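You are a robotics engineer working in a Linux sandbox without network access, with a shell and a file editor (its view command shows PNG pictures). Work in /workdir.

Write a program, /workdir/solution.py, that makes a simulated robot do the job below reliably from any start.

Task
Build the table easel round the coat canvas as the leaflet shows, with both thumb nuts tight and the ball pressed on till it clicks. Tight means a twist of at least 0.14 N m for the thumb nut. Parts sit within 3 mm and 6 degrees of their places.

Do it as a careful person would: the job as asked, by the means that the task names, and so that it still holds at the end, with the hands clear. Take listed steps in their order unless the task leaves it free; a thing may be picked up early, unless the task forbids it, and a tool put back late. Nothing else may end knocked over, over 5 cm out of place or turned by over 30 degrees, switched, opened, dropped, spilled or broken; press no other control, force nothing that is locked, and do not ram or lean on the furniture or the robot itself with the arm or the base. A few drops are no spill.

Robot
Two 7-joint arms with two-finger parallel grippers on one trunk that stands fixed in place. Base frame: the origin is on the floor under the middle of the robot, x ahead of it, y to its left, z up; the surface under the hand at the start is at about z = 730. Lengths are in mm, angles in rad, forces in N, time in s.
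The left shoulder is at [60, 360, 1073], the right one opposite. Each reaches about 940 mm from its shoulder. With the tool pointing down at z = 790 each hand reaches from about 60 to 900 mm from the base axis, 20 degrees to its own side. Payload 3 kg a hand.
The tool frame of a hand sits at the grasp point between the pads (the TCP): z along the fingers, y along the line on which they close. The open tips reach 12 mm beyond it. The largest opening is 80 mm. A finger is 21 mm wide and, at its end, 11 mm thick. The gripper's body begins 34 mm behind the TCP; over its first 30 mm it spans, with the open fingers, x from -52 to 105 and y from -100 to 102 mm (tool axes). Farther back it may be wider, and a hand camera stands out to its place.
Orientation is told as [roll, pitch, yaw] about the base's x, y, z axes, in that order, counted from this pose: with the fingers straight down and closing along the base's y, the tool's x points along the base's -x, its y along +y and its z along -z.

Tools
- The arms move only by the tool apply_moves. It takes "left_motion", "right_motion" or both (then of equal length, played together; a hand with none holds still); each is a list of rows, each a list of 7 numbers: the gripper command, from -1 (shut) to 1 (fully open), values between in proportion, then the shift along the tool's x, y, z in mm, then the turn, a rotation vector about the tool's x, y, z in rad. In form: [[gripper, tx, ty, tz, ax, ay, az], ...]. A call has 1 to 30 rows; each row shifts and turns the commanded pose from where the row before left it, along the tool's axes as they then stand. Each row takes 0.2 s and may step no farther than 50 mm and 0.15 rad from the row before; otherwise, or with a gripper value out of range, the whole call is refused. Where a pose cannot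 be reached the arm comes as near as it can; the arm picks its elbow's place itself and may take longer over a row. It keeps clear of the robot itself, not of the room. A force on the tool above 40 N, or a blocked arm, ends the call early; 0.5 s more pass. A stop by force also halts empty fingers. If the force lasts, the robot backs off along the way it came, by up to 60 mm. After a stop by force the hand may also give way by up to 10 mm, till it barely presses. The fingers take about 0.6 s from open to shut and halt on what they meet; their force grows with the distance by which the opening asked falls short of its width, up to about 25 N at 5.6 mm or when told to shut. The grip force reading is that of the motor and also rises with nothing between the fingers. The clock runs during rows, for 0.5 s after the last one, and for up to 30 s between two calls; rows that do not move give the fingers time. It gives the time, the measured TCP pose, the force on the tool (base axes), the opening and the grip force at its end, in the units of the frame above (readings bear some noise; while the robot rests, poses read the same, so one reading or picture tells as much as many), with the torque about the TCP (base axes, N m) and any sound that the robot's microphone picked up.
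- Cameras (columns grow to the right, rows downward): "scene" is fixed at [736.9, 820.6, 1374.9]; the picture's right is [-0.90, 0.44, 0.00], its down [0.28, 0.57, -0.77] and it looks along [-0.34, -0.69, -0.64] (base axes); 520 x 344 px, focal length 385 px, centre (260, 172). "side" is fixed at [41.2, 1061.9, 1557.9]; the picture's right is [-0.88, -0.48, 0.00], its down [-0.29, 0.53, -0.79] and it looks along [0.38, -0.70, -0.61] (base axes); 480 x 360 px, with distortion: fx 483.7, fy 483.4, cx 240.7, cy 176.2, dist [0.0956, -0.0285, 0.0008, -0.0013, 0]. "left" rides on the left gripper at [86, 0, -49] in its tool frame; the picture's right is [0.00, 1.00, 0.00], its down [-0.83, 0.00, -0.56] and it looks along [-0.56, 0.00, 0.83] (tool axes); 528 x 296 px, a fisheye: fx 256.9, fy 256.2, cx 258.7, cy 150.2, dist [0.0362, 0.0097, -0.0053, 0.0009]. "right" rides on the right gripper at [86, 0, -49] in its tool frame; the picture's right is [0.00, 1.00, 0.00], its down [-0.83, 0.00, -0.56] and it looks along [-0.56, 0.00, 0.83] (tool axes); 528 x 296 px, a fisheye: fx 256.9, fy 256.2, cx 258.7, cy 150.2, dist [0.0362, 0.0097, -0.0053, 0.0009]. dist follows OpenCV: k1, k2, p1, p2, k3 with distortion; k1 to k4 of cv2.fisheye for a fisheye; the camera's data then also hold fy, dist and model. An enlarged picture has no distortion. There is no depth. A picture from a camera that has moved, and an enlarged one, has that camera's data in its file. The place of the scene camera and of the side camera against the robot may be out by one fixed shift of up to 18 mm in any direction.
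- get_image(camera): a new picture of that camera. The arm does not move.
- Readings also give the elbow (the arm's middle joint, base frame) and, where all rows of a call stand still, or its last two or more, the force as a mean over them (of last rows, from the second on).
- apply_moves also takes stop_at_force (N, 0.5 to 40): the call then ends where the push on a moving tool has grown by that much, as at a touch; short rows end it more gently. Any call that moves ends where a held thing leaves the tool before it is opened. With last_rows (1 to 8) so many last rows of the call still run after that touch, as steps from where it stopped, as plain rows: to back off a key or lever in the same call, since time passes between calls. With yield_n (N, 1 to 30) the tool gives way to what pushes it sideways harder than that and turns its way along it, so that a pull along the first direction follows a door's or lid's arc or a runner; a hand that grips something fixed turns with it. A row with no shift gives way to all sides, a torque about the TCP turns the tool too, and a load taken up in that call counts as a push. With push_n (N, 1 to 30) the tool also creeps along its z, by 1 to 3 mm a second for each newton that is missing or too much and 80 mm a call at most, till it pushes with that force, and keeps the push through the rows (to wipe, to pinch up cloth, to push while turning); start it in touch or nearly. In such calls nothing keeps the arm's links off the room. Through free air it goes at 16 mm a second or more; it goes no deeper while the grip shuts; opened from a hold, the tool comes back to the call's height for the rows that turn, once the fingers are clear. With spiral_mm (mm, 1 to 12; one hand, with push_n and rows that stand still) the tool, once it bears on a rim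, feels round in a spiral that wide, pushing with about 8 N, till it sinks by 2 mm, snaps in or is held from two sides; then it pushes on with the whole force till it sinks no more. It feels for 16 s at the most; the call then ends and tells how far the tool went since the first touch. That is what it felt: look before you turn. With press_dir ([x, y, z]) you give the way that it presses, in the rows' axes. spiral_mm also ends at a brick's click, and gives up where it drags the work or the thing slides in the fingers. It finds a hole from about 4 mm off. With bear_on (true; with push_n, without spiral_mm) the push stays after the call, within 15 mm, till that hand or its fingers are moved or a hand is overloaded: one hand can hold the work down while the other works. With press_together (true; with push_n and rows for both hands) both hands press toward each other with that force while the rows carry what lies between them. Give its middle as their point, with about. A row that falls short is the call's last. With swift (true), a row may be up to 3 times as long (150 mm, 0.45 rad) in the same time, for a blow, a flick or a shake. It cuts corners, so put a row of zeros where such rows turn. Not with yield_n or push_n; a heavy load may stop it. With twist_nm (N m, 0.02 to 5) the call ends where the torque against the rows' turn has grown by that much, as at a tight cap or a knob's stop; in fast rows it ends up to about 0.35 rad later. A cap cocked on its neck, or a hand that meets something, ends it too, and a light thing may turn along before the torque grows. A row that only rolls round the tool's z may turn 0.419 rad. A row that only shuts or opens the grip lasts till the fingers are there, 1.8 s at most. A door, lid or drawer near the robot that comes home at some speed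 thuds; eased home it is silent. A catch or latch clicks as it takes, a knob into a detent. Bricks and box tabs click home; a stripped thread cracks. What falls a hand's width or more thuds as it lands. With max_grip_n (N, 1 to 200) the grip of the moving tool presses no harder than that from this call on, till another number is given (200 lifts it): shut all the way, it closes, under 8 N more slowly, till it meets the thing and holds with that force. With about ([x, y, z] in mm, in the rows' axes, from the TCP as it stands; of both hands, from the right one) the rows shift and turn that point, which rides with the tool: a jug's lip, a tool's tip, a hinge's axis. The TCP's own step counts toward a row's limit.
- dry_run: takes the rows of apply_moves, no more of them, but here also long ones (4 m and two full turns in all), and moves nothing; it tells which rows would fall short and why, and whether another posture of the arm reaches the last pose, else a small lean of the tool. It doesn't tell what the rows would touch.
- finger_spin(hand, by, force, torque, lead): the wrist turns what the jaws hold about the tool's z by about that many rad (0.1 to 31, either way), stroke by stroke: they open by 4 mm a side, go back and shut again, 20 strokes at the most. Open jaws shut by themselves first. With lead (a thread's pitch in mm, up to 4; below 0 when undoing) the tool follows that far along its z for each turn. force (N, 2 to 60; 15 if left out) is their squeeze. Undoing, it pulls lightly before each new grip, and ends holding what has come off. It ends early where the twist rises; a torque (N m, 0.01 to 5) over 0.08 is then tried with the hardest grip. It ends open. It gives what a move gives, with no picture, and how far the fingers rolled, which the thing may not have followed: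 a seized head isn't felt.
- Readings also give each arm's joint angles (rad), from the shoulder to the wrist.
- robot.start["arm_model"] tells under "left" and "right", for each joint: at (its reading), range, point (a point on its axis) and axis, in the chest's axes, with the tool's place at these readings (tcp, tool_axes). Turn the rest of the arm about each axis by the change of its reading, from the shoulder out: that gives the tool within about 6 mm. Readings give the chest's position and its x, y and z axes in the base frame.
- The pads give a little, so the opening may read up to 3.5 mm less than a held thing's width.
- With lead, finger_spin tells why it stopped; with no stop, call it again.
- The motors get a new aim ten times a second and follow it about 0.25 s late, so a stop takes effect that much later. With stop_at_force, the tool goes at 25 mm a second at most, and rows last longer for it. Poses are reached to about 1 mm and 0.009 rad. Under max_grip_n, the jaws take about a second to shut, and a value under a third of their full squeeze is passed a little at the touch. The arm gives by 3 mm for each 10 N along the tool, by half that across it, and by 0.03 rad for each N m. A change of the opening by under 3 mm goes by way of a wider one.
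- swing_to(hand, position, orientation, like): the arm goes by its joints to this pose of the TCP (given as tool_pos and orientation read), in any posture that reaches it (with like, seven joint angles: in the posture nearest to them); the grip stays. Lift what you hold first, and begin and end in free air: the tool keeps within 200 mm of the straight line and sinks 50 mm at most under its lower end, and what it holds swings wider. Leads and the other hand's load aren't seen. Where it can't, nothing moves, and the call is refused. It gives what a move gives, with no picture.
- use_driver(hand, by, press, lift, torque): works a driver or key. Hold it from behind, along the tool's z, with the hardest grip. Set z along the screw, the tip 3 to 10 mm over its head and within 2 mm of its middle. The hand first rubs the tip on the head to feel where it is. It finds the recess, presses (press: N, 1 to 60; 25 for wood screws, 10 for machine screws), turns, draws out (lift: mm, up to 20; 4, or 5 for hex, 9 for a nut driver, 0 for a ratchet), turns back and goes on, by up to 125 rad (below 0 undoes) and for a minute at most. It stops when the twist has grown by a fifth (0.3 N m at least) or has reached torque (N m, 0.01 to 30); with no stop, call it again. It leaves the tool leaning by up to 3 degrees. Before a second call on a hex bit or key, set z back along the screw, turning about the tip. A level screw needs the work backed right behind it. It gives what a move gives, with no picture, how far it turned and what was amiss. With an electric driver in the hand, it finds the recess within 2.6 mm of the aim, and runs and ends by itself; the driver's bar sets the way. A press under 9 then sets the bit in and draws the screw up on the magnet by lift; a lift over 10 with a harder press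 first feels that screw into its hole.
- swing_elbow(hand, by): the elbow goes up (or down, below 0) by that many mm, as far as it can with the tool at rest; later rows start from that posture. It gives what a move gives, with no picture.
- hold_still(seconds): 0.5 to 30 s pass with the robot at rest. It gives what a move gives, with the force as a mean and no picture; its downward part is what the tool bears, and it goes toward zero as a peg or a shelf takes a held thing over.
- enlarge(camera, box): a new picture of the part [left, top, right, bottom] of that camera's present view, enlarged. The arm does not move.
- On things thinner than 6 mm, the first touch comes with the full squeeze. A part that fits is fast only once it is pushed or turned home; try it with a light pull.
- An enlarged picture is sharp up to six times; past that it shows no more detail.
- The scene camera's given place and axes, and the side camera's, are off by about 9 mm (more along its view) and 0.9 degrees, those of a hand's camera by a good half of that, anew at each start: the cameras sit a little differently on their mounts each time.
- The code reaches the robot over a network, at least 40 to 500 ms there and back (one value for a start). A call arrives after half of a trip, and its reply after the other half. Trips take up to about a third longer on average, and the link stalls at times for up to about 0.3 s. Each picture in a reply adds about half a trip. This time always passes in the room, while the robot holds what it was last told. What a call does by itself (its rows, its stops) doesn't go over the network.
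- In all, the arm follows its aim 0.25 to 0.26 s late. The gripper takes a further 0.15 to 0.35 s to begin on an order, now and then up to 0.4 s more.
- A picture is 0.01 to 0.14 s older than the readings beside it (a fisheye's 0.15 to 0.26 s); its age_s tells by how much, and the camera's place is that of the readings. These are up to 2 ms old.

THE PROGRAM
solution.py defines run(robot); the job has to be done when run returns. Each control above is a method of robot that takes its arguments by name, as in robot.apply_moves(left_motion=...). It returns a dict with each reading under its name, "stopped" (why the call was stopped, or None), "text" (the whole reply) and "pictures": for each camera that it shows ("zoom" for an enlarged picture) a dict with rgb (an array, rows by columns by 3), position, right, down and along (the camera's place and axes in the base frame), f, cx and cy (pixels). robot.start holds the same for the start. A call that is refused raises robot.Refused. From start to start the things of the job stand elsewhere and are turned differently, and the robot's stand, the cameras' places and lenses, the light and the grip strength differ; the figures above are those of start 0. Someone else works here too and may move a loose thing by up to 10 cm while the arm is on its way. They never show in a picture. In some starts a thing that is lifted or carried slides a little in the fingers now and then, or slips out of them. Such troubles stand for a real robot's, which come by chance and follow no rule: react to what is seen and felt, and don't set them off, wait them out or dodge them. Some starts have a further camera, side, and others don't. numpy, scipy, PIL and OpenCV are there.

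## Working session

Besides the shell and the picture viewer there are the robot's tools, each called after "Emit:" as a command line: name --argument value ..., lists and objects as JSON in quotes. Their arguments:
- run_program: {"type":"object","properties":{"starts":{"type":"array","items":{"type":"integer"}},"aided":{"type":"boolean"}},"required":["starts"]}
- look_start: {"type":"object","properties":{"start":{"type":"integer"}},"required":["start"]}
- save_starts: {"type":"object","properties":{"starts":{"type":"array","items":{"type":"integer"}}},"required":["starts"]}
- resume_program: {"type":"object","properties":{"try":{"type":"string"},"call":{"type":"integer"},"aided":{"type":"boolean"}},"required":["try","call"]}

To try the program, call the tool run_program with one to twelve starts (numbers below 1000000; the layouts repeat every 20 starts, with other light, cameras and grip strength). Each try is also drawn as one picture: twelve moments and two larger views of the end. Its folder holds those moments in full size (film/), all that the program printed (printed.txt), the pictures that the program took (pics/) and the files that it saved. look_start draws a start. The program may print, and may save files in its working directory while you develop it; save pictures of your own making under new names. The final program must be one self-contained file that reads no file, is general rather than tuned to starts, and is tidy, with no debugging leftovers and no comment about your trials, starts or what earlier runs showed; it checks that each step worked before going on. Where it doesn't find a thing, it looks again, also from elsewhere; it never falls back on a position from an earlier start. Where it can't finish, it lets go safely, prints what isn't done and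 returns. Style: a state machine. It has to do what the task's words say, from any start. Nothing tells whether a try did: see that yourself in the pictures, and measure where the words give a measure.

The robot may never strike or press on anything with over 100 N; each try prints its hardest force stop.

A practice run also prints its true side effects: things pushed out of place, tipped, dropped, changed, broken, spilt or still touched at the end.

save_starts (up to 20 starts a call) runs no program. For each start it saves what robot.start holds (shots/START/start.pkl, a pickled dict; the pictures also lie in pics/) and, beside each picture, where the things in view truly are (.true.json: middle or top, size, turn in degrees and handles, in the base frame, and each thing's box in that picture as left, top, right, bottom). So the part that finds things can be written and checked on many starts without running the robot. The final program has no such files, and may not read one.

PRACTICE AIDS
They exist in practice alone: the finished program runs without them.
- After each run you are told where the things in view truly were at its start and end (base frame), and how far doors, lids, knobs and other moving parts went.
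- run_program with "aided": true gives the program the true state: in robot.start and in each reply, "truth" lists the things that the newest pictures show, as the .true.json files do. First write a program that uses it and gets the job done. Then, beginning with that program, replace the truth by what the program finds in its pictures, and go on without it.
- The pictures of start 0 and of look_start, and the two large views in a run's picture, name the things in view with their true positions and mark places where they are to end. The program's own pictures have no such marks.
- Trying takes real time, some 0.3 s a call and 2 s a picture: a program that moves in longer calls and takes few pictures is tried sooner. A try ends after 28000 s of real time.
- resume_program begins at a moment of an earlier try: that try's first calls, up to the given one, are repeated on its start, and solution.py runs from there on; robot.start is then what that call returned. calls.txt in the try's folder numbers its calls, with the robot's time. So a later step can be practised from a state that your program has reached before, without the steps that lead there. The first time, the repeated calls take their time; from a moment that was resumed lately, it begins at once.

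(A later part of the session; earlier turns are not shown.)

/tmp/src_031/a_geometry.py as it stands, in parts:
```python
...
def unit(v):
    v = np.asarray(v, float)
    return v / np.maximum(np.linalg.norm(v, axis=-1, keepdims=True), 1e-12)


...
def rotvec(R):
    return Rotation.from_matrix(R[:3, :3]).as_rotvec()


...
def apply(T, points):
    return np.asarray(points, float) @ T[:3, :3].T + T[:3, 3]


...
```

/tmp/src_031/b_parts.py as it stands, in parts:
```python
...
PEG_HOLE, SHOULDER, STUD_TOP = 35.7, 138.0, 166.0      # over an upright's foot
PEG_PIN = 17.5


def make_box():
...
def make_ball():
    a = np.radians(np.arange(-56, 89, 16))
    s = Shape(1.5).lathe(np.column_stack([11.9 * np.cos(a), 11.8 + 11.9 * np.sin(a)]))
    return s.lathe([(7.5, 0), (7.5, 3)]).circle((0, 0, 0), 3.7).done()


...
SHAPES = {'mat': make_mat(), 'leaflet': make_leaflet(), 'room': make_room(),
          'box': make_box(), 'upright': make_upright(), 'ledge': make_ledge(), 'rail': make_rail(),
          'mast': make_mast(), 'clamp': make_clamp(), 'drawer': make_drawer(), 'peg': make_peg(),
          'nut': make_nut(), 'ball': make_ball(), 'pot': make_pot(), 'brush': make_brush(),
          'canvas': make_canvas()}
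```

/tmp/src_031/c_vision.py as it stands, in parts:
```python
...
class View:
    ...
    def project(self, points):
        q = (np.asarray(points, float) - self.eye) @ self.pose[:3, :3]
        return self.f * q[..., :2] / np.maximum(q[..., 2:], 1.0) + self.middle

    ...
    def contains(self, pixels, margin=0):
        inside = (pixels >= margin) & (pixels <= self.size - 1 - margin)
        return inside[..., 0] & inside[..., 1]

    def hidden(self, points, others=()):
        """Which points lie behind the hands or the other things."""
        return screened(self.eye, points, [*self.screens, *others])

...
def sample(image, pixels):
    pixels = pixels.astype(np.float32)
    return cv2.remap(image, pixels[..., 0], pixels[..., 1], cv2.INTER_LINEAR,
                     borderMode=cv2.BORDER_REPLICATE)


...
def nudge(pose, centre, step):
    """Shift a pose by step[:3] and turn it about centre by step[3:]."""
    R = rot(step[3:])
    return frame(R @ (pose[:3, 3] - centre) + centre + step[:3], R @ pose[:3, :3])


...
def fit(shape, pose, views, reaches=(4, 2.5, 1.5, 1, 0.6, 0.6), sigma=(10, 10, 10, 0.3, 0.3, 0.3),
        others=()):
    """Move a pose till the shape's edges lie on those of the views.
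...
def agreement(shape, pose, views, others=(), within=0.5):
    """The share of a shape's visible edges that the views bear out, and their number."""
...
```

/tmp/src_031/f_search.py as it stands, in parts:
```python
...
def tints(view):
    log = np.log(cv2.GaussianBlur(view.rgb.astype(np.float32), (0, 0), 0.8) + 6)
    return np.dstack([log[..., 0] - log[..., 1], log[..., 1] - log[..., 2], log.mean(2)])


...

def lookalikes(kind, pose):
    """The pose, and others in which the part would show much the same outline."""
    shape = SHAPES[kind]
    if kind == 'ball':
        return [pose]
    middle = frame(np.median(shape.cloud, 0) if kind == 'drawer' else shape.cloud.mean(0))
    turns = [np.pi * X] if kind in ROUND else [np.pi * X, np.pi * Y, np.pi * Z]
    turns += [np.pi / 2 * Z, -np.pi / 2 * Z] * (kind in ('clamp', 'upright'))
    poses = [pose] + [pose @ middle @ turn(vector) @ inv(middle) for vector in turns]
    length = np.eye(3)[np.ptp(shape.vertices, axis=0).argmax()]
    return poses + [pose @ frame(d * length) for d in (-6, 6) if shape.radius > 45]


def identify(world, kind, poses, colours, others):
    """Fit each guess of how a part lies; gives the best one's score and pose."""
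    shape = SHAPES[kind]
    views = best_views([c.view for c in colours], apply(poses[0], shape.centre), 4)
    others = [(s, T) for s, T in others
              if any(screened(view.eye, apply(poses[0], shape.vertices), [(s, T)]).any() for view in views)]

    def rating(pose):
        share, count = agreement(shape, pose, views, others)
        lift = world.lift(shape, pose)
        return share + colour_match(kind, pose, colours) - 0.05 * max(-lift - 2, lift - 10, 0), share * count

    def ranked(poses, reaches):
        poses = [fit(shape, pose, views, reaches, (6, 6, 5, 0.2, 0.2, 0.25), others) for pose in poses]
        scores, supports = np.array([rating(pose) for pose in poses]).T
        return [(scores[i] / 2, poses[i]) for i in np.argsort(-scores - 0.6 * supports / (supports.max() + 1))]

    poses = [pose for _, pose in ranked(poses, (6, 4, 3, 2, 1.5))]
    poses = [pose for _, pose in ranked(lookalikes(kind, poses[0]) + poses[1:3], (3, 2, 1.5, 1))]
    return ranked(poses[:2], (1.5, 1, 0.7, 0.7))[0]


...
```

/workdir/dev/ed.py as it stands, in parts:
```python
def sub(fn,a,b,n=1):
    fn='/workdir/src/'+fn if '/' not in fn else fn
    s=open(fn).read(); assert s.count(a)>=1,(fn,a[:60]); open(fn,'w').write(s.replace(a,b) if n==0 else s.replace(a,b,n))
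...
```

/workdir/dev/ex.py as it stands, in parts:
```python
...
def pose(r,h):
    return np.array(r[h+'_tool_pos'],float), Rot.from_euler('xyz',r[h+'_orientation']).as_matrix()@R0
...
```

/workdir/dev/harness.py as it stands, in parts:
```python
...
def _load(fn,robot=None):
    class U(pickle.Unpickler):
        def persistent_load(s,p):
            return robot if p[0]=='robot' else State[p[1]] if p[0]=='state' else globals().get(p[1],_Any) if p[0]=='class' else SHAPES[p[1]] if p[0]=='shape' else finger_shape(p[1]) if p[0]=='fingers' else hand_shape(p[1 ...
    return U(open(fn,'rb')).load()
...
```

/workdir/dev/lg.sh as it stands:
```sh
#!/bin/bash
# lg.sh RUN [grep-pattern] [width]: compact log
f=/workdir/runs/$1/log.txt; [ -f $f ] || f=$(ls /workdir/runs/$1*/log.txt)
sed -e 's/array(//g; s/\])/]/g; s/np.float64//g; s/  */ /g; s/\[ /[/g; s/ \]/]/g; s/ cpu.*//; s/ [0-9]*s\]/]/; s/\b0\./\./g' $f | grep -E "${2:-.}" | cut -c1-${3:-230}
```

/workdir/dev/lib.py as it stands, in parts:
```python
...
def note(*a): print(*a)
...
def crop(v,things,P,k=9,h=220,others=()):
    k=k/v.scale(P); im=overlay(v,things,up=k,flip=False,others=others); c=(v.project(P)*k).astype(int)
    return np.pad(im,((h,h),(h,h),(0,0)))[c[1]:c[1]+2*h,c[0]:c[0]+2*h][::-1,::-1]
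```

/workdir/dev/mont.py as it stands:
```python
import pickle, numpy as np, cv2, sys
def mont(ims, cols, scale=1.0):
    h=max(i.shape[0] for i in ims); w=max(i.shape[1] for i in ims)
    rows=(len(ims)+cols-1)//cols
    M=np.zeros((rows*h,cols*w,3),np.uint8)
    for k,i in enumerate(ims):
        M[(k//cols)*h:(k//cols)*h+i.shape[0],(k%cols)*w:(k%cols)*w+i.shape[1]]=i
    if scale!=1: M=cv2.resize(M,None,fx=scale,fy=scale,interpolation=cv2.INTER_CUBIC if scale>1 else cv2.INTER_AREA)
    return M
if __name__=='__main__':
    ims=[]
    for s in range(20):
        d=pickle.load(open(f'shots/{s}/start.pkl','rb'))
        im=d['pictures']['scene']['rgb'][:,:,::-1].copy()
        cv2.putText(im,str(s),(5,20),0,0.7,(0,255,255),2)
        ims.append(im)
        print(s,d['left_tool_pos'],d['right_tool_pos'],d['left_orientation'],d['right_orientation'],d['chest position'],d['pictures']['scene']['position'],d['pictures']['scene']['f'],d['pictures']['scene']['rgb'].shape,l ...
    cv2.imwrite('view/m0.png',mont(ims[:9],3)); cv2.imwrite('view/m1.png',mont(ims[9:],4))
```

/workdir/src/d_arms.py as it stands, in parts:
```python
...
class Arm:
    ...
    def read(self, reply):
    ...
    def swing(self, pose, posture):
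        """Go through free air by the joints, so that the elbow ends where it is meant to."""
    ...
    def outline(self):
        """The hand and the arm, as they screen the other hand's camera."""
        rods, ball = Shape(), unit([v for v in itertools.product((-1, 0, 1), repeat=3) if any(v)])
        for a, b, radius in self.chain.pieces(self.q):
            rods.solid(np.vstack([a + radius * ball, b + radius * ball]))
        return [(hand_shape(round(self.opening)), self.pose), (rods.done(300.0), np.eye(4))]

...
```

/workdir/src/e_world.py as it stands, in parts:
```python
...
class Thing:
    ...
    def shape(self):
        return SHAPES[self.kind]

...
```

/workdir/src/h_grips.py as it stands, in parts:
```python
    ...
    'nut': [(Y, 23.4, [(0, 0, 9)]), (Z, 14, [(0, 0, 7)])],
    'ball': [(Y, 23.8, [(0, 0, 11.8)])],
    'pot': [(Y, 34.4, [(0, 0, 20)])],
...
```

```bash
cd /workdir; for s in 31 33 38 23 32 30; do echo "--- $s"; awk '/== ball INSERT/{f=1} /== ball VERIFY|== ball RECOVER/{f=0} f' runs/032_start$s/log.txt | sed -e 's/array(//g; s/\])/]/g; s/np.float64//g; s/  */ /g' | grep -E "fed|caught|pressed|heard|confirm|TROUBLE|in hand" | cut -c1-200 | head -8; done; grep -h -B6 "mast did not go in" runs/032_start*/log.txt | sed -e 's/array(//g; s/\])/]/g; s/np.float64//g; s/  */ /g' | cut -c1-220 | head -24; grep -h "snap" runs/032_start31/replies.txt | cut -c1-900
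```

```text
--- 31
[1006 2008s] fed 6.18 1 [-0.74 0.29 0. ] aside [0. 0. 0.] F [ 0.54 1.39 -0.02]
[1007 2015s] pressed ((-1.5607161690529665), [ 0.45, -0.42, 0. ]) [-1.05 0.45 21.31]
[1007 2015s] heard ['heard: snap']
[1010 2016s] in hand [ 0.4 -0.1 -1.95 0.29 -0. -0.11] 0.91
[1011 2016s] confirm [-0.04 -0.15 -0.66 -0.36 0.31 -0.65]
--- 33
[1090 2014s] fed 6.41 1 [-0.17 -0.52 0. ] aside [0. 0. 0.] F [-0.55 -0.57 -1.02]
[1091 2020s] pressed ((-3.7450122008126527), [ 0.65, -0.08, 0. ]) [-0.37 -0.93 18.86]
[1091 2020s] heard ['heard: snap']
[1094 2022s] in hand [-0.4 -0.59 -3.39 0.29 0.21 0.19] 0.82
[1095 2022s] confirm [ 0.2 0.13 -0.69 -0.15 -0.83 0.42]
--- 38
[947 2094s] fed 6.24 1 [0.25 0.46 0. ] aside [0. 0. 0.] F [-0.11 1.3 0.08]
[948 2101s] pressed ((-0.940602427828253), [ 0.7 , -0.03, 0. ]) [ 0.08 1.86 20.67]
[948 2101s] heard ['heard: snap']
[951 2102s] in hand [-0.05 0.22 -0.51 -0.81 0.57 -0.01] 0.9
[952 2102s] confirm [ 0.34 -0.27 -0.36 -0.51 -0.58 -0.53]
--- 23
[746 1288s] fed 6.1 1 [0.32 0.5 0. ] aside [0. 0. 0.] F [ 0.19 0.2 -0.47]
[747 1294s] pressed ((-1.294322718737476), [ 0.09, -0.18, 0. ]) [ 0.96 -0.18 21.52]
[747 1294s] heard ['heard: snap']
[750 1296s] in hand [ 0.39 -0.16 -0.37 1.41 0.05 -0.1 ] 0.9
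[751 1296s] confirm [ 0.18 0.11 -1.04 -0.01 0.11 -0.1 ]
--- 32
[768 1708s] fed 6.56 1 [0.12 0.18 0. ] aside [0. 0. 0.] F [-0.53 0.3 0.1 ]
[769 1715s] pressed ((-2.812431080630404), [ 1.9 , -0.04, 0. ]) [-0.09 -0.09 19.63]
[769 1715s] heard ['heard: snap']
[772 1717s] in hand [ 0.04 0.1 -1.96 0.79 -0.07 0.01] 0.87
[773 1717s] confirm [ 0.46 0.32 -1.05 -0.53 -1.09 0.45]
--- 30
[1093 2104s] fed 9.8 1 [-0.25 0.53 0. ] aside [0. 0. 0.] F [ 0.33 -0. 3.11]
[1094 2111s] pressed ((1.3212398787657094), [0.58, 1.28, 0. ]) [-1.66 0.45 18.61]
[1094 2111s] heard []
[1097 2112s] in hand [ 3.24 -0.57 -7.31 1.88 0.92 -0.4 ] 0.74
[1098 2112s] confirm [ 0.81 1.88 8.89 2.47 -0.62 1.34]
[1098 2112s] TROUBLE the ball did not go in
[1122 2158s] fed 9.9 1 [0.16 0.02 0. ] aside [0. 0. 0.] F [-0.28 0.11 3.71]
[1123 2165s] pressed ((-0.18467417089732407), [-0.1 , 0.55, 0. ]) [-0.65 0.74 18.9 ]
[833 1609s] == mast CONFIRM cpu 300 real 2096 mem 302
[836 1610s] in hand [-0.09 -0.54 -2.77 0.06 5.13 -0.03] 0.75
[837 1610s] box [-0.11 -0.01 -0. -0. -0. 0.04] 0.9 586
[837 1610s] easel [640.28 -21.17 738.24 -0. 0. 1.95] [[-0.04, 0.03, 0.01], [-0.03, -0.01, 0.03], [-0.03, -0. , -0.01]]
[837 1610s] joint [-1.1 -0.04 0.44 0.01 0.24 -0.01] supports [[ 0.81, -0.28, -0.13, -0.06, 0.36, 0.5 ]]
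[837 1610s] confirm [ 0.48 7.39 0.34 5.52 -0.2 0. ]
[837 1610s] TROUBLE the mast did not go in
--
[869 1663s] == mast CONFIRM cpu 312 real 2164 mem 302
[872 1664s] in hand [ 7. -0.44 -2.79 -0. 2.36 0.08] 0.71
[873 1664s] box [-0.09 0.24 -0. 0. -0. 0.02] 0.91 561
[873 1664s] easel [639.78 -21.03 738.24 -0. 0. 1.93] [[-0.06, 0.02, -0. ], [-0.02, -0.04, 0.01], [-0.03, -0.02, -0.02]]
[873 1664s] joint [-0.13 -0.02 0.54 -0.01 -0.38 0.01] supports [[ 0.61, -0.35, -0.14, -0.02, -0.12, -0.02]]
[873 1664s] confirm [ 0.6 6.42 -7. 2.56 -0.27 0.5 ]
[873 1664s] TROUBLE the mast did not go in
--
[761 1748s] == mast CONFIRM cpu 337 real 2217 mem 307
[764 1749s] in hand [-0.51 0.42 1.92 -0.03 -1.32 0.05] 0.88
[765 1749s] box [ 0.19 -0.03 0.02 -0. 0. -0.01] 0.91 547
[765 1749s] easel [538.26 79.05 738.55 -0. 0. -0.01] [[-0. , -0.01, -0.01], [ 0.02, -0.02, 0. ], [ 0.01, -0.03, 0.03]]
[765 1749s] joint [-0.11 0.04 0.37 0.02 -0.37 0.01] supports [[ 1.06, 0.09, 0.13, -0.1 , 0.24, 0.37]]
[765 1749s] confirm [ 0.29 -3.96 -0.26 -1.68 -0.2 0.18]
[765 1749s] TROUBLE the mast did not go in
1007 apply_moves {'left_motion': '30 rows', 'stop_at_force': 30} clock: 2014.6 | left_tool_pos: [751.4, 80.0, 1020.9] | left_orientation: [-0.155, -0.15, -1.262] | left_ft_force: [2.4, 0.4, 21.2] | left_moment: [-0.01, 0.06, -0.02] | left_opening: 22.0 | left_grip_force: 29.0 | left_joint angles: [0.295, 0.735, 0.059, 1.115, 0.178, 1.333, -0.979] | right_tool_pos: [587.3, -98.4, 1149.7] | right_orientation: [-0.014, -0.586, 0.854] | right_ft_force: [-0.7, 0.3, 0.9] | right_moment: [0.0, 0.02, 0.0] | right_opening: 26.4 | right_grip_force: 0.1 | right_joint angles: [0.443, -0.154, -0.007, 2.229, 0.41, 0.552, -0.705] | left joints allow a turn about the tool's z of: [2.793, -3.142] | heard: snap
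```

```bash
cd /workdir; sed -n 1,110p src/a_geometry.py; for s in 31 33 38 23 32 30 21 35; do awk '/== ledge ALIGN/{f=1} /== ledge INSERT/{if(f)exit} f' runs/032_start$s/log.txt | grep joint | sed -e 's/array(//g; s/\])/]/g; s/  */ /g; s/.*supports//' ; done
```

```text
import contextlib
import enum
import functools
import itertools
from collections import Counter, namedtuple

import cv2
import numpy as np
from scipy.linalg import block_diag
from scipy.spatial import ConvexHull, cKDTree
from scipy.spatial.transform import Rotation

# ---------------------------------------------------------------------------
# Poses (4 x 4 matrices, mm)
# ---------------------------------------------------------------------------

X, Y, Z = np.eye(3)
DEG = np.pi / 180


def unit(v):
    v = np.asarray(v, float)
    return v / np.maximum(np.linalg.norm(v, axis=-1, keepdims=True), 1e-12)


def rot(vector):
    return cv2.Rodrigues(np.asarray(vector, float))[0]


def rotvec(R):
    return Rotation.from_matrix(R[:3, :3]).as_rotvec()


def frame(p=(0, 0, 0), R=None):
    T = np.eye(4)
    T[:3, 3] = p
    if R is not None:
        T[:3, :3] = R
    return T


def turn(vector):
    return frame(R=rot(vector))


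def inv(T):
    return frame(-T[:3, :3].T @ T[:3, 3], T[:3, :3].T)


def apply(T, points):
    return np.asarray(points, float) @ T[:3, :3].T + T[:3, 3]


def shifted(T, offset):
    return frame(T[:3, 3] + offset, T[:3, :3])


def gap(A, B):
    """Distance and angle between two poses."""
    cosine = (np.trace(A[:3, :3].T @ B[:3, :3]) - 1) / 2
    return np.linalg.norm(A[:3, 3] - B[:3, 3]), np.arccos(np.clip(cosine, -1, 1))


def between(A, B, s):
    step = rotvec(A[:3, :3].T @ B[:3, :3])
    return frame(A[:3, 3] + s * (B[:3, 3] - A[:3, 3]), A[:3, :3] @ rot(s * step))


def swing(a, b):
    """The smallest rotation that takes direction a to direction b."""
    a, b = unit(a), unit(b)
    axis = np.cross(a, b)
    if np.linalg.norm(axis) < 1e-9:
        axis = np.cross(a, X if abs(a[0]) < 0.9 else Y)
    return rot(unit(axis) * np.arccos(np.clip(a @ b, -1, 1)))


def level(T):
    """The nearest pose whose z points straight up."""
    return frame(T[:3, 3], swing(T[:3, 2], Z) @ T[:3, :3])


def tool_frame(p, approach, closing):
    z = unit(approach)
    y = unit(closing - z * (z @ closing))
    return frame(p, np.column_stack([np.cross(y, z), y, z]))


# ---------------------------------------------------------------------------
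# Shapes: convex solids with the edges that show in a picture
# ---------------------------------------------------------------------------

class Shape:
    """A rigid thing, put together from blocks, turned pieces and hole rims."""

    def __init__(self, step=3.0):
        self.step = step
        self.solids = []
        self.planes = []
        self.lathes = []
        self.points = np.zeros((0, 3))
        self.tangents = np.zeros((0, 3))

    def solid(self, vertices):
        vertices = np.asarray(vertices, float)
        self.solids.append(vertices)
        self.planes.append(np.unique(ConvexHull(vertices).equations.round(5), axis=0))
        return self

    def line(self, a, b):
 [[ 0.23, 0.01, -0.12, 0.11, 0.1 , 0.12], [ 0.31, -0.04, 0.04, 0.03, 0.1 , 0.1 ]]
 [[-0.06, -0.15, -0.09, 0.14, 0. , 0.02], [-0.2 , -0.05, -0.16, -0.06, 0.28, 0.19]]
 [[ 0.02, 0.04, -0.24, -0.08, 0.08, -0.12], [ 0.01, 0.14, -0.16, -0.07, 0.02, -0.27]]
 [[ 0.18, 0.11, -0.2 , -0.07, 0.09, -0.07], [ 0.14, 0.24, -0.2 , -0.13, 0.1 , -0.2 ]]
 [[ 0.05, -0.06, -0.2 , 0.03, 0.07, 0.3 ], [-0.09, 0.08, -0.06, -0.01, 0.1 , -0.23]]
 [[ 0.19, 0.3 , -0.23, -0.1 , -0.07, -0.13], [ 0.16, 0.13, -0.06, -0.17, -0.07, 0.26]]
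 [[ 0.12, -0.26, -0.12, 0.05, 0.11, -1. ], [ 0.2 , -0.11, -0.19, -0.23, 0.51, 2.39]]
```

```bash
cd /workdir; cat > dev/t_ball.py <<'EOF'
exec(open('/workdir/dev/lib.py').read())
fs=sorted(glob.glob('/workdir/runs/03[02]_start*/snap/*.pkl'))
ims=[]
for f in fs:
    if 'pick' not in f: continue
    views,things=_load(f)
    if things[0][0]!='ball': continue
    P=things[0][1]; print(f,len(views),P[:3,2])
    ims.append(np.hstack([crop(v,[],apply(P,11.8*Z),k=5,h=80) for v in views[:3]]))
ims=[np.pad(i,((0,0),(0,480-i.shape[1]),(0,0))) for i in ims]
while len(ims)%3: ims.append(0*ims[0])
cv2.imwrite('/workdir/view/balls.png',np.vstack([np.hstack(ims[i:i+3]) for i in range(0,len(ims),3)]))
EOF
OPENBLAS_NUM_THREADS=1 python3 dev/t_ball.py; ls runs | tail -32 | tr '\n' ' '; grep -n "ledge" runs/032_start21/log.txt | head -12 | cut -c1-120; du -sh runs; df -h /workdir | tail -1
```

```text
/workdir/runs/032_start23/snap/0724_pick.pkl 3 [-0.  0.  1.]
/workdir/runs/032_start30/snap/1065_pick.pkl 3 [-0.  0.  1.]
/workdir/runs/032_start31/snap/0984_pick.pkl 3 [ 0. -0.  1.]
/workdir/runs/032_start32/snap/0745_pick.pkl 3 [-0. -0.  1.]
/workdir/runs/032_start33/snap/1067_pick.pkl 3 [-0.  0.  1.]
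/workdir/runs/032_start34/snap/0940_pick.pkl 3 [0. 0. 1.]
/workdir/runs/032_start38/snap/0924_pick.pkl 3 [ 0. -0.  1.]
026_start0 026_start4 027_start0 028_start4 029_start0 030_start0 030_start1 030_start10 030_start12 030_start15 030_start2 030_start3 030_start5 031_start1 031_start11 031_start13 031_start14 031_start16 031_start17 031_start18 031_start19 032_start21 032_start23 032_start25 032_start30 032_start31 032_start32 032_start33 032_start34 032_start35 032_start38 033_start41 133:[303 560s] == ledge FIND cpu 228 real 1171 mem 308
134:[311 573s] lay flat ledge 0.12 -0.58 (0.95, 0.95)
136:[311 573s] == ledge PICK cpu 232 real 1193 mem 308
139:[322 598s] == ledge CARRY cpu 232 real 1205 mem 308
141:[325 604s] == ledge ALIGN cpu 233 real 1209 mem 308
146:[340 624s] == ledge INSERT cpu 237 real 1240 mem 308
170:[387 696s] TROUBLE the ledge does not find its way in
171:[387 696s] == ledge RECOVER cpu 238 real 1308 mem 308
172:[388 700s] == ledge CARRY cpu 238 real 1312 mem 308
174:[388 700s] == ledge ALIGN cpu 238 real 1312 mem 308
179:[400 715s] == ledge CARRY cpu 243 real 1346 mem 308
181:[401 720s] == ledge ALIGN cpu 243 real 1348 mem 308
6.9G	runs
/dev/vda        252G  8.4G   73G  11% /
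```

View /workdir/view/balls.png

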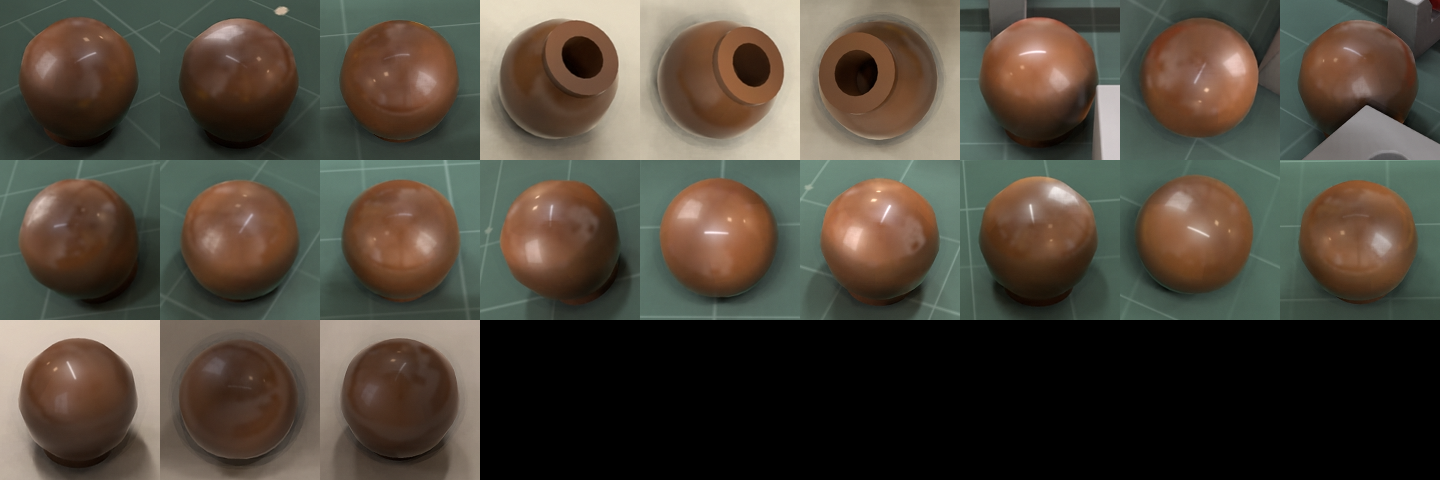

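```bash
cd /workdir; cp -r src /tmp/src_032; cat > /tmp/e1.py <<'EOF'
exec(open('/workdir/dev/ed.py').read())
# ---- ball
sub('f_search.py','''def lookalikes(kind, pose):
    """The pose, and others in which the part would show much the same outline."""
    shape = SHAPES[kind]
    if kind == 'ball':
        return [pose]
''','''def turn_ball(pose, views):
    """The ball turned about its middle till its hole is where the views show a dark spot in a ring, if they do."""
    middle, count = apply(pose, BALL_MIDDLE * Z), 2000
    heights, spins, round_it = np.linspace(-1, 1, count), 2.39996 * np.arange(count), np.arange(8) * np.pi / 4
    outs = np.column_stack([np.sqrt(1 - heights ** 2) * np.cos(spins), np.sqrt(1 - heights ** 2) * np.sin(spins), heights])
    across = unit(np.cross(outs, (0.6, 0.8, 0.01)))
    ring = np.cos(round_it)[:, None] * across[:, None] + np.sin(round_it)[:, None] * np.cross(outs, across)[:, None]
    mouths, scores = middle + BALL_MIDDLE * outs, np.zeros(count)
    for view in views:
        hole, collar = (sample(tints(view)[..., 2], view.project(mouths[:, None] + r * ring)) for r in (2.2, 5.6))
        seen = (outs @ unit(view.eye - middle) > 0.35) & view.contains(view.project(mouths)) & ~view.hidden(mouths + outs)
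        scores += seen * (collar.min(1) - hole.max(1))
    note('hole', scores.max(), outs[scores.argmax()])  # dev
    if scores.max() < 0.2:
        return pose
    return nudge(pose, middle, np.r_[0, 0, 0, rotvec(swing(-pose[:3, 2], outs[scores.argmax()]))])


def lookalikes(kind, pose, views):
    """The pose, and others in which the part would show much the same outline."""
    shape = SHAPES[kind]
    if kind == 'ball':
        return [pose, turn_ball(pose, views)]
''')
sub('f_search.py','lookalikes(kind, poses[0]) +','lookalikes(kind, poses[0], views) +')
sub('b_parts.py','PEG_PIN = 17.5\n','PEG_PIN = 17.5\nBALL_MIDDLE = 11.8\n')
sub('b_parts.py','11.8 + 11.9','BALL_MIDDLE + 11.9')
sub('h_grips.py',"[(0, 0, 11.8)])]","[(0, 0, BALL_MIDDLE)])]")
EOF
python3 /tmp/e1.py; cat > dev/t_ball2.py <<'EOF'
exec(open('/workdir/dev/lib.py').read())
fs=sorted(glob.glob('/workdir/runs/032_start*/snap/*.pkl'))
sh=SHAPES['ball']
for f in fs:
    if not ('pick' in f or 'ALIGN' in f) or int(os.path.basename(f)[:4])<700: continue
    views,things=_load(f)
    if things[0][0]!='ball': continue
    P=things[0][1]; t=time.time(); Q=turn_ball(P,views); t=time.time()-t
    Q=fit(sh,Q,views,(2,1.5,1,0.7),(3,3,3,.2,.2,.2))
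    print(f[14:],round(t,2),Q[:3,2],np.array(agreement(sh,P,views,within=.7)),np.array(agreement(sh,Q,views,within=.7)))
EOF
OPENBLAS_NUM_THREADS=1 python3 dev/t_ball2.py
```

```text
hole 0.0 [ 0.  0. -1.]
032_start23/snap/0724_pick.pkl 0.18 [-0.  0.  1.] [  0.94 230.  ] [  0.94 228.  ]
hole 0.0 [ 0.  0. -1.]
032_start23/snap/0744_ALIGN.pkl 0.19 [ 0.18 -0.    0.98] [  0.92 234.  ] [  0.92 230.  ]
hole 3.3497018814086914 [-0.27  0.21  0.94]
032_start30/snap/1065_pick.pkl 0.08 [ 0.3  -0.17 -0.94] [  0.83 182.  ] [  0.87 307.  ]
hole 1.0954298973083496 [ 0.29 -0.15  0.95]
032_start30/snap/1091_ALIGN.pkl 0.19 [-0.29  0.27 -0.92] [  0.66 188.  ] [  0.85 241.  ]
hole 1.5866420269012451 [ 0.01 -0.06  1.  ]
032_start30/snap/1120_ALIGN.pkl 0.15 [ 0.06  0.19 -0.98] [  0.74 150.  ] [  0.84 224.  ]
hole 0.04001879692077637 [-0.13 -0.99  0.  ]
032_start31/snap/0984_pick.pkl 0.09 [ 0.04 -0.02  1.  ] [  0.83 216.  ] [  0.83 218.  ]
hole 0.10120368003845215 [-0.37  0.76 -0.54]
032_start31/snap/1004_ALIGN.pkl 0.17 [ 0.17 -0.02  0.99] [  0.93 193.  ] [  0.93 195.  ]
hole 0.026932954788208008 [-0.84  0.54 -0.08]
032_start32/snap/0745_pick.pkl 0.07 [-0.01 -0.01  1.  ] [  0.92 220.  ] [  0.92 220.  ]
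hole 0.09268784523010254 [-0.82 -0.57 -0.03]
032_start32/snap/0766_ALIGN.pkl 0.14 [ 0.19 -0.01  0.98] [  0.9 233. ] [  0.91 226.  ]
hole 0.0 [ 0.  0. -1.]
032_start33/snap/1067_pick.pkl 0.09 [-0.01  0.01  1.  ] [  0.9 210. ] [  0.9 212. ]
hole 0.2887537479400635 [0.9  0.4  0.19]
032_start33/snap/1088_ALIGN.pkl 0.16 [-0.89 -0.38 -0.24] [  0.93 228.  ] [  0.74 254.  ]
hole 0.0011210441589355469 [-0.9   0.36 -0.24]
032_start34/snap/0940_pick.pkl 0.08 [-0.    0.03  1.  ] [  0.81 209.  ] [  0.81 210.  ]
hole 0.15731048583984375 [-0.76  0.47  0.44]
032_start34/snap/0959_ALIGN.pkl 0.15 [ 0.16 -0.02  0.99] [  0.93 215.  ] [  0.93 216.  ]
hole 0.0 [ 0.  0. -1.]
032_start38/snap/0924_pick.pkl 0.09 [ 0.03 -0.01  1.  ] [  0.93 206.  ] [  0.94 204.  ]
hole 0.12709975242614746 [ 0.95 -0.22  0.23]
032_start38/snap/0945_ALIGN.pkl 0.17 [ 0.2  -0.01  0.98] [  0.94 222.  ] [  0.93 221.  ]
```

```bash
cd /workdir; for s in 21 35; do grep -n -E "== ledge (INSERT|RECOVER|CONFIRM)|plan|route|TROUBLE" runs/032_start$s/log.txt | awk -F: '$1>125' | head -8 | cut -c1-200; done
```

```text
135:[311 573s] part [698.93 214.94 737.39  -0.01   0.    -0.01] plan direct left 1.61 2.9 grip [ -12.5    45.     20.24  104.09 -104.09   37.89] z [-0.   -0.64 -0.77] 67
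140:[322 598s] route direct 1.55 z [-0.11 -0.64 -0.76] x [ 0.09 -0.76  0.64] 61 2
146:[340 624s] == ledge INSERT cpu 237 real 1240 mem 308
170:[387 696s] TROUBLE the ledge does not find its way in
171:[387 696s] == ledge RECOVER cpu 238 real 1308 mem 308
173:[388 700s] route direct 2.94 z [-0.11 -0.65 -0.75] x [ 0.08 -0.76  0.64] 61 2
180:[400 715s] route direct 3.39 z [-0.13 -0.56 -0.82] x [ 0.06 -0.83  0.56] 61 2
186:[415 739s] == ledge INSERT cpu 248 real 1380 mem 308
134:[444 989s] TROUBLE the right peg cannot be gripped where it lies
145:[480 1075s] TROUBLE the right peg cannot be gripped where it lies
156:[516 1160s] TROUBLE the right peg cannot be gripped where it lies
167:[552 1244s] TROUBLE the right peg cannot be gripped where it lies
178:[588 1326s] TROUBLE the right peg cannot be gripped where it lies
```

```bash
cd /workdir; python3 - <<'EOF'
import re
for l in open('runs/032_start21/replies.txt'):
    n=int(l.split()[0])
    if 341<=n<=356:
        print(n,re.search(r"\{.*?\}",l).group(0)[:60],*[re.search(k+r': (\[.*?\])',l).group(1) for k in('left_tool_pos','left_ft_force','left_moment')])
EOF
sed -n 146,152p runs/032_start21/log.txt | cut -c1-150; dev/lg.sh 032_start21 'world' 120
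```

```text
341 {'left_motion': '7 rows', 'stop_at_force': 4} [778.6, 24.0, 963.6] [-0.1, -0.1, -0.9] [0.03, 0.02, 0.0]
342 {'left_motion': '10 rows', 'stop_at_force': 4} [775.6, 26.7, 940.7] [0.2, -0.5, -0.3] [0.02, -0.04, 0.01]
343 {'left_motion': '15 rows', 'stop_at_force': 2.5} [775.5, 25.4, 937.4] [-0.1, 0.2, 0.9] [0.03, 0.01, -0.04]
344 {'left_motion': '3 rows'} [775.0, 26.7, 940.0] [0.2, -0.3, -0.3] [0.03, 0.0, -0.02]
345 {'left_motion': '13 rows', 'stop_at_force': 2.5} [775.6, 26.4, 937.5] [0.7, 0.0, 0.3] [0.05, -0.01, 0.01]
346 {'left_motion': '3 rows'} [775.8, 25.5, 940.1] [0.4, 0.0, -0.6] [0.03, 0.01, 0.0]
347 {'left_motion': '13 rows', 'stop_at_force': 2.5} [775.2, 25.6, 937.6] [-0.1, -0.1, -0.1] [0.05, -0.01, -0.01]
348 {'left_motion': '3 rows'} [776.9, 26.0, 939.0] [0.3, -0.6, -1.0] [0.04, 0.02, 0.0]
349 {'left_motion': '13 rows', 'stop_at_force': 2.5} [775.9, 27.2, 937.5] [-0.1, -0.3, 0.2] [0.06, -0.02, -0.04]
350 {'left_motion': '3 rows'} [774.3, 25.4, 940.2] [0.1, -0.4, -0.5] [0.06, 0.0, -0.01]
351 {'left_motion': '13 rows', 'stop_at_force': 2.5} [774.2, 27.7, 936.7] [0.0, -0.3, 0.4] [0.01, 0.0, -0.01]
352 {'left_motion': '3 rows'} [775.3, 26.8, 938.1] [0.2, 1.0, -0.4] [0.02, -0.04, 0.0]
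353 {'left_motion': '11 rows', 'stop_at_force': 2.5} [776.4, 27.3, 937.0] [0.5, -0.2, -0.6] [0.06, 0.01, 0.01]
354 {'left_motion': '3 rows'} [775.8, 27.5, 940.0] [0.3, 0.1, 0.1] [0.02, -0.01, -0.01]
355 {'left_motion': '13 rows', 'stop_at_force': 2.5} [775.4, 28.2, 937.2] [-0.4, 0.9, 0.3] [0.04, 0.03, 0.01]
356 {'left_motion': '4 rows'} [776.1, 26.0, 939.0] [0.2, 0.8, -0.1] [0.04, 0.02, 0.01]
[340 624s] == ledge INSERT cpu 237 real 1240 mem 308
[343 635s]   caught 96.25 1 [ 0.58 -0.36  0.  ] aside [0. 0. 0.] F [-0.23  0.2   0.88]
[345 638s]   caught 96.37 2 [0.66 0.66 0.  ] aside [-0.33  0.3   0.  ] F [ 0.65 -0.    0.4 ]
[347 642s]   caught 96.4 3 [ 0.25 -0.16  0.  ] aside [ 0.06 -0.63  0.  ] F [-0.08 -0.1  -0.11]
[349 646s]   caught 96.41 4 [0.96 1.46 0.  ] aside [0.47 0.62 0.  ] F [-0.13 -0.3   0.18]
[351 651s]   caught 95.37 5 [-0.6   1.92  0.  ] aside [-0.89 -0.16  0.  ] F [-0.06 -0.3   0.4 ]
[353 653s]   caught 95.98 6 [1.53 1.51 0.  ] aside [ 0.85 -0.54  0.  ] F [ 0.58 -0.2  -0.52]
[90] world [689.29 -20.58 737.87 -. . .13] [737.46 -20.06 738.07 . . .07] [] [[.34, 1.74, 8.98, .65, -.22, .05], [3.95, 
```

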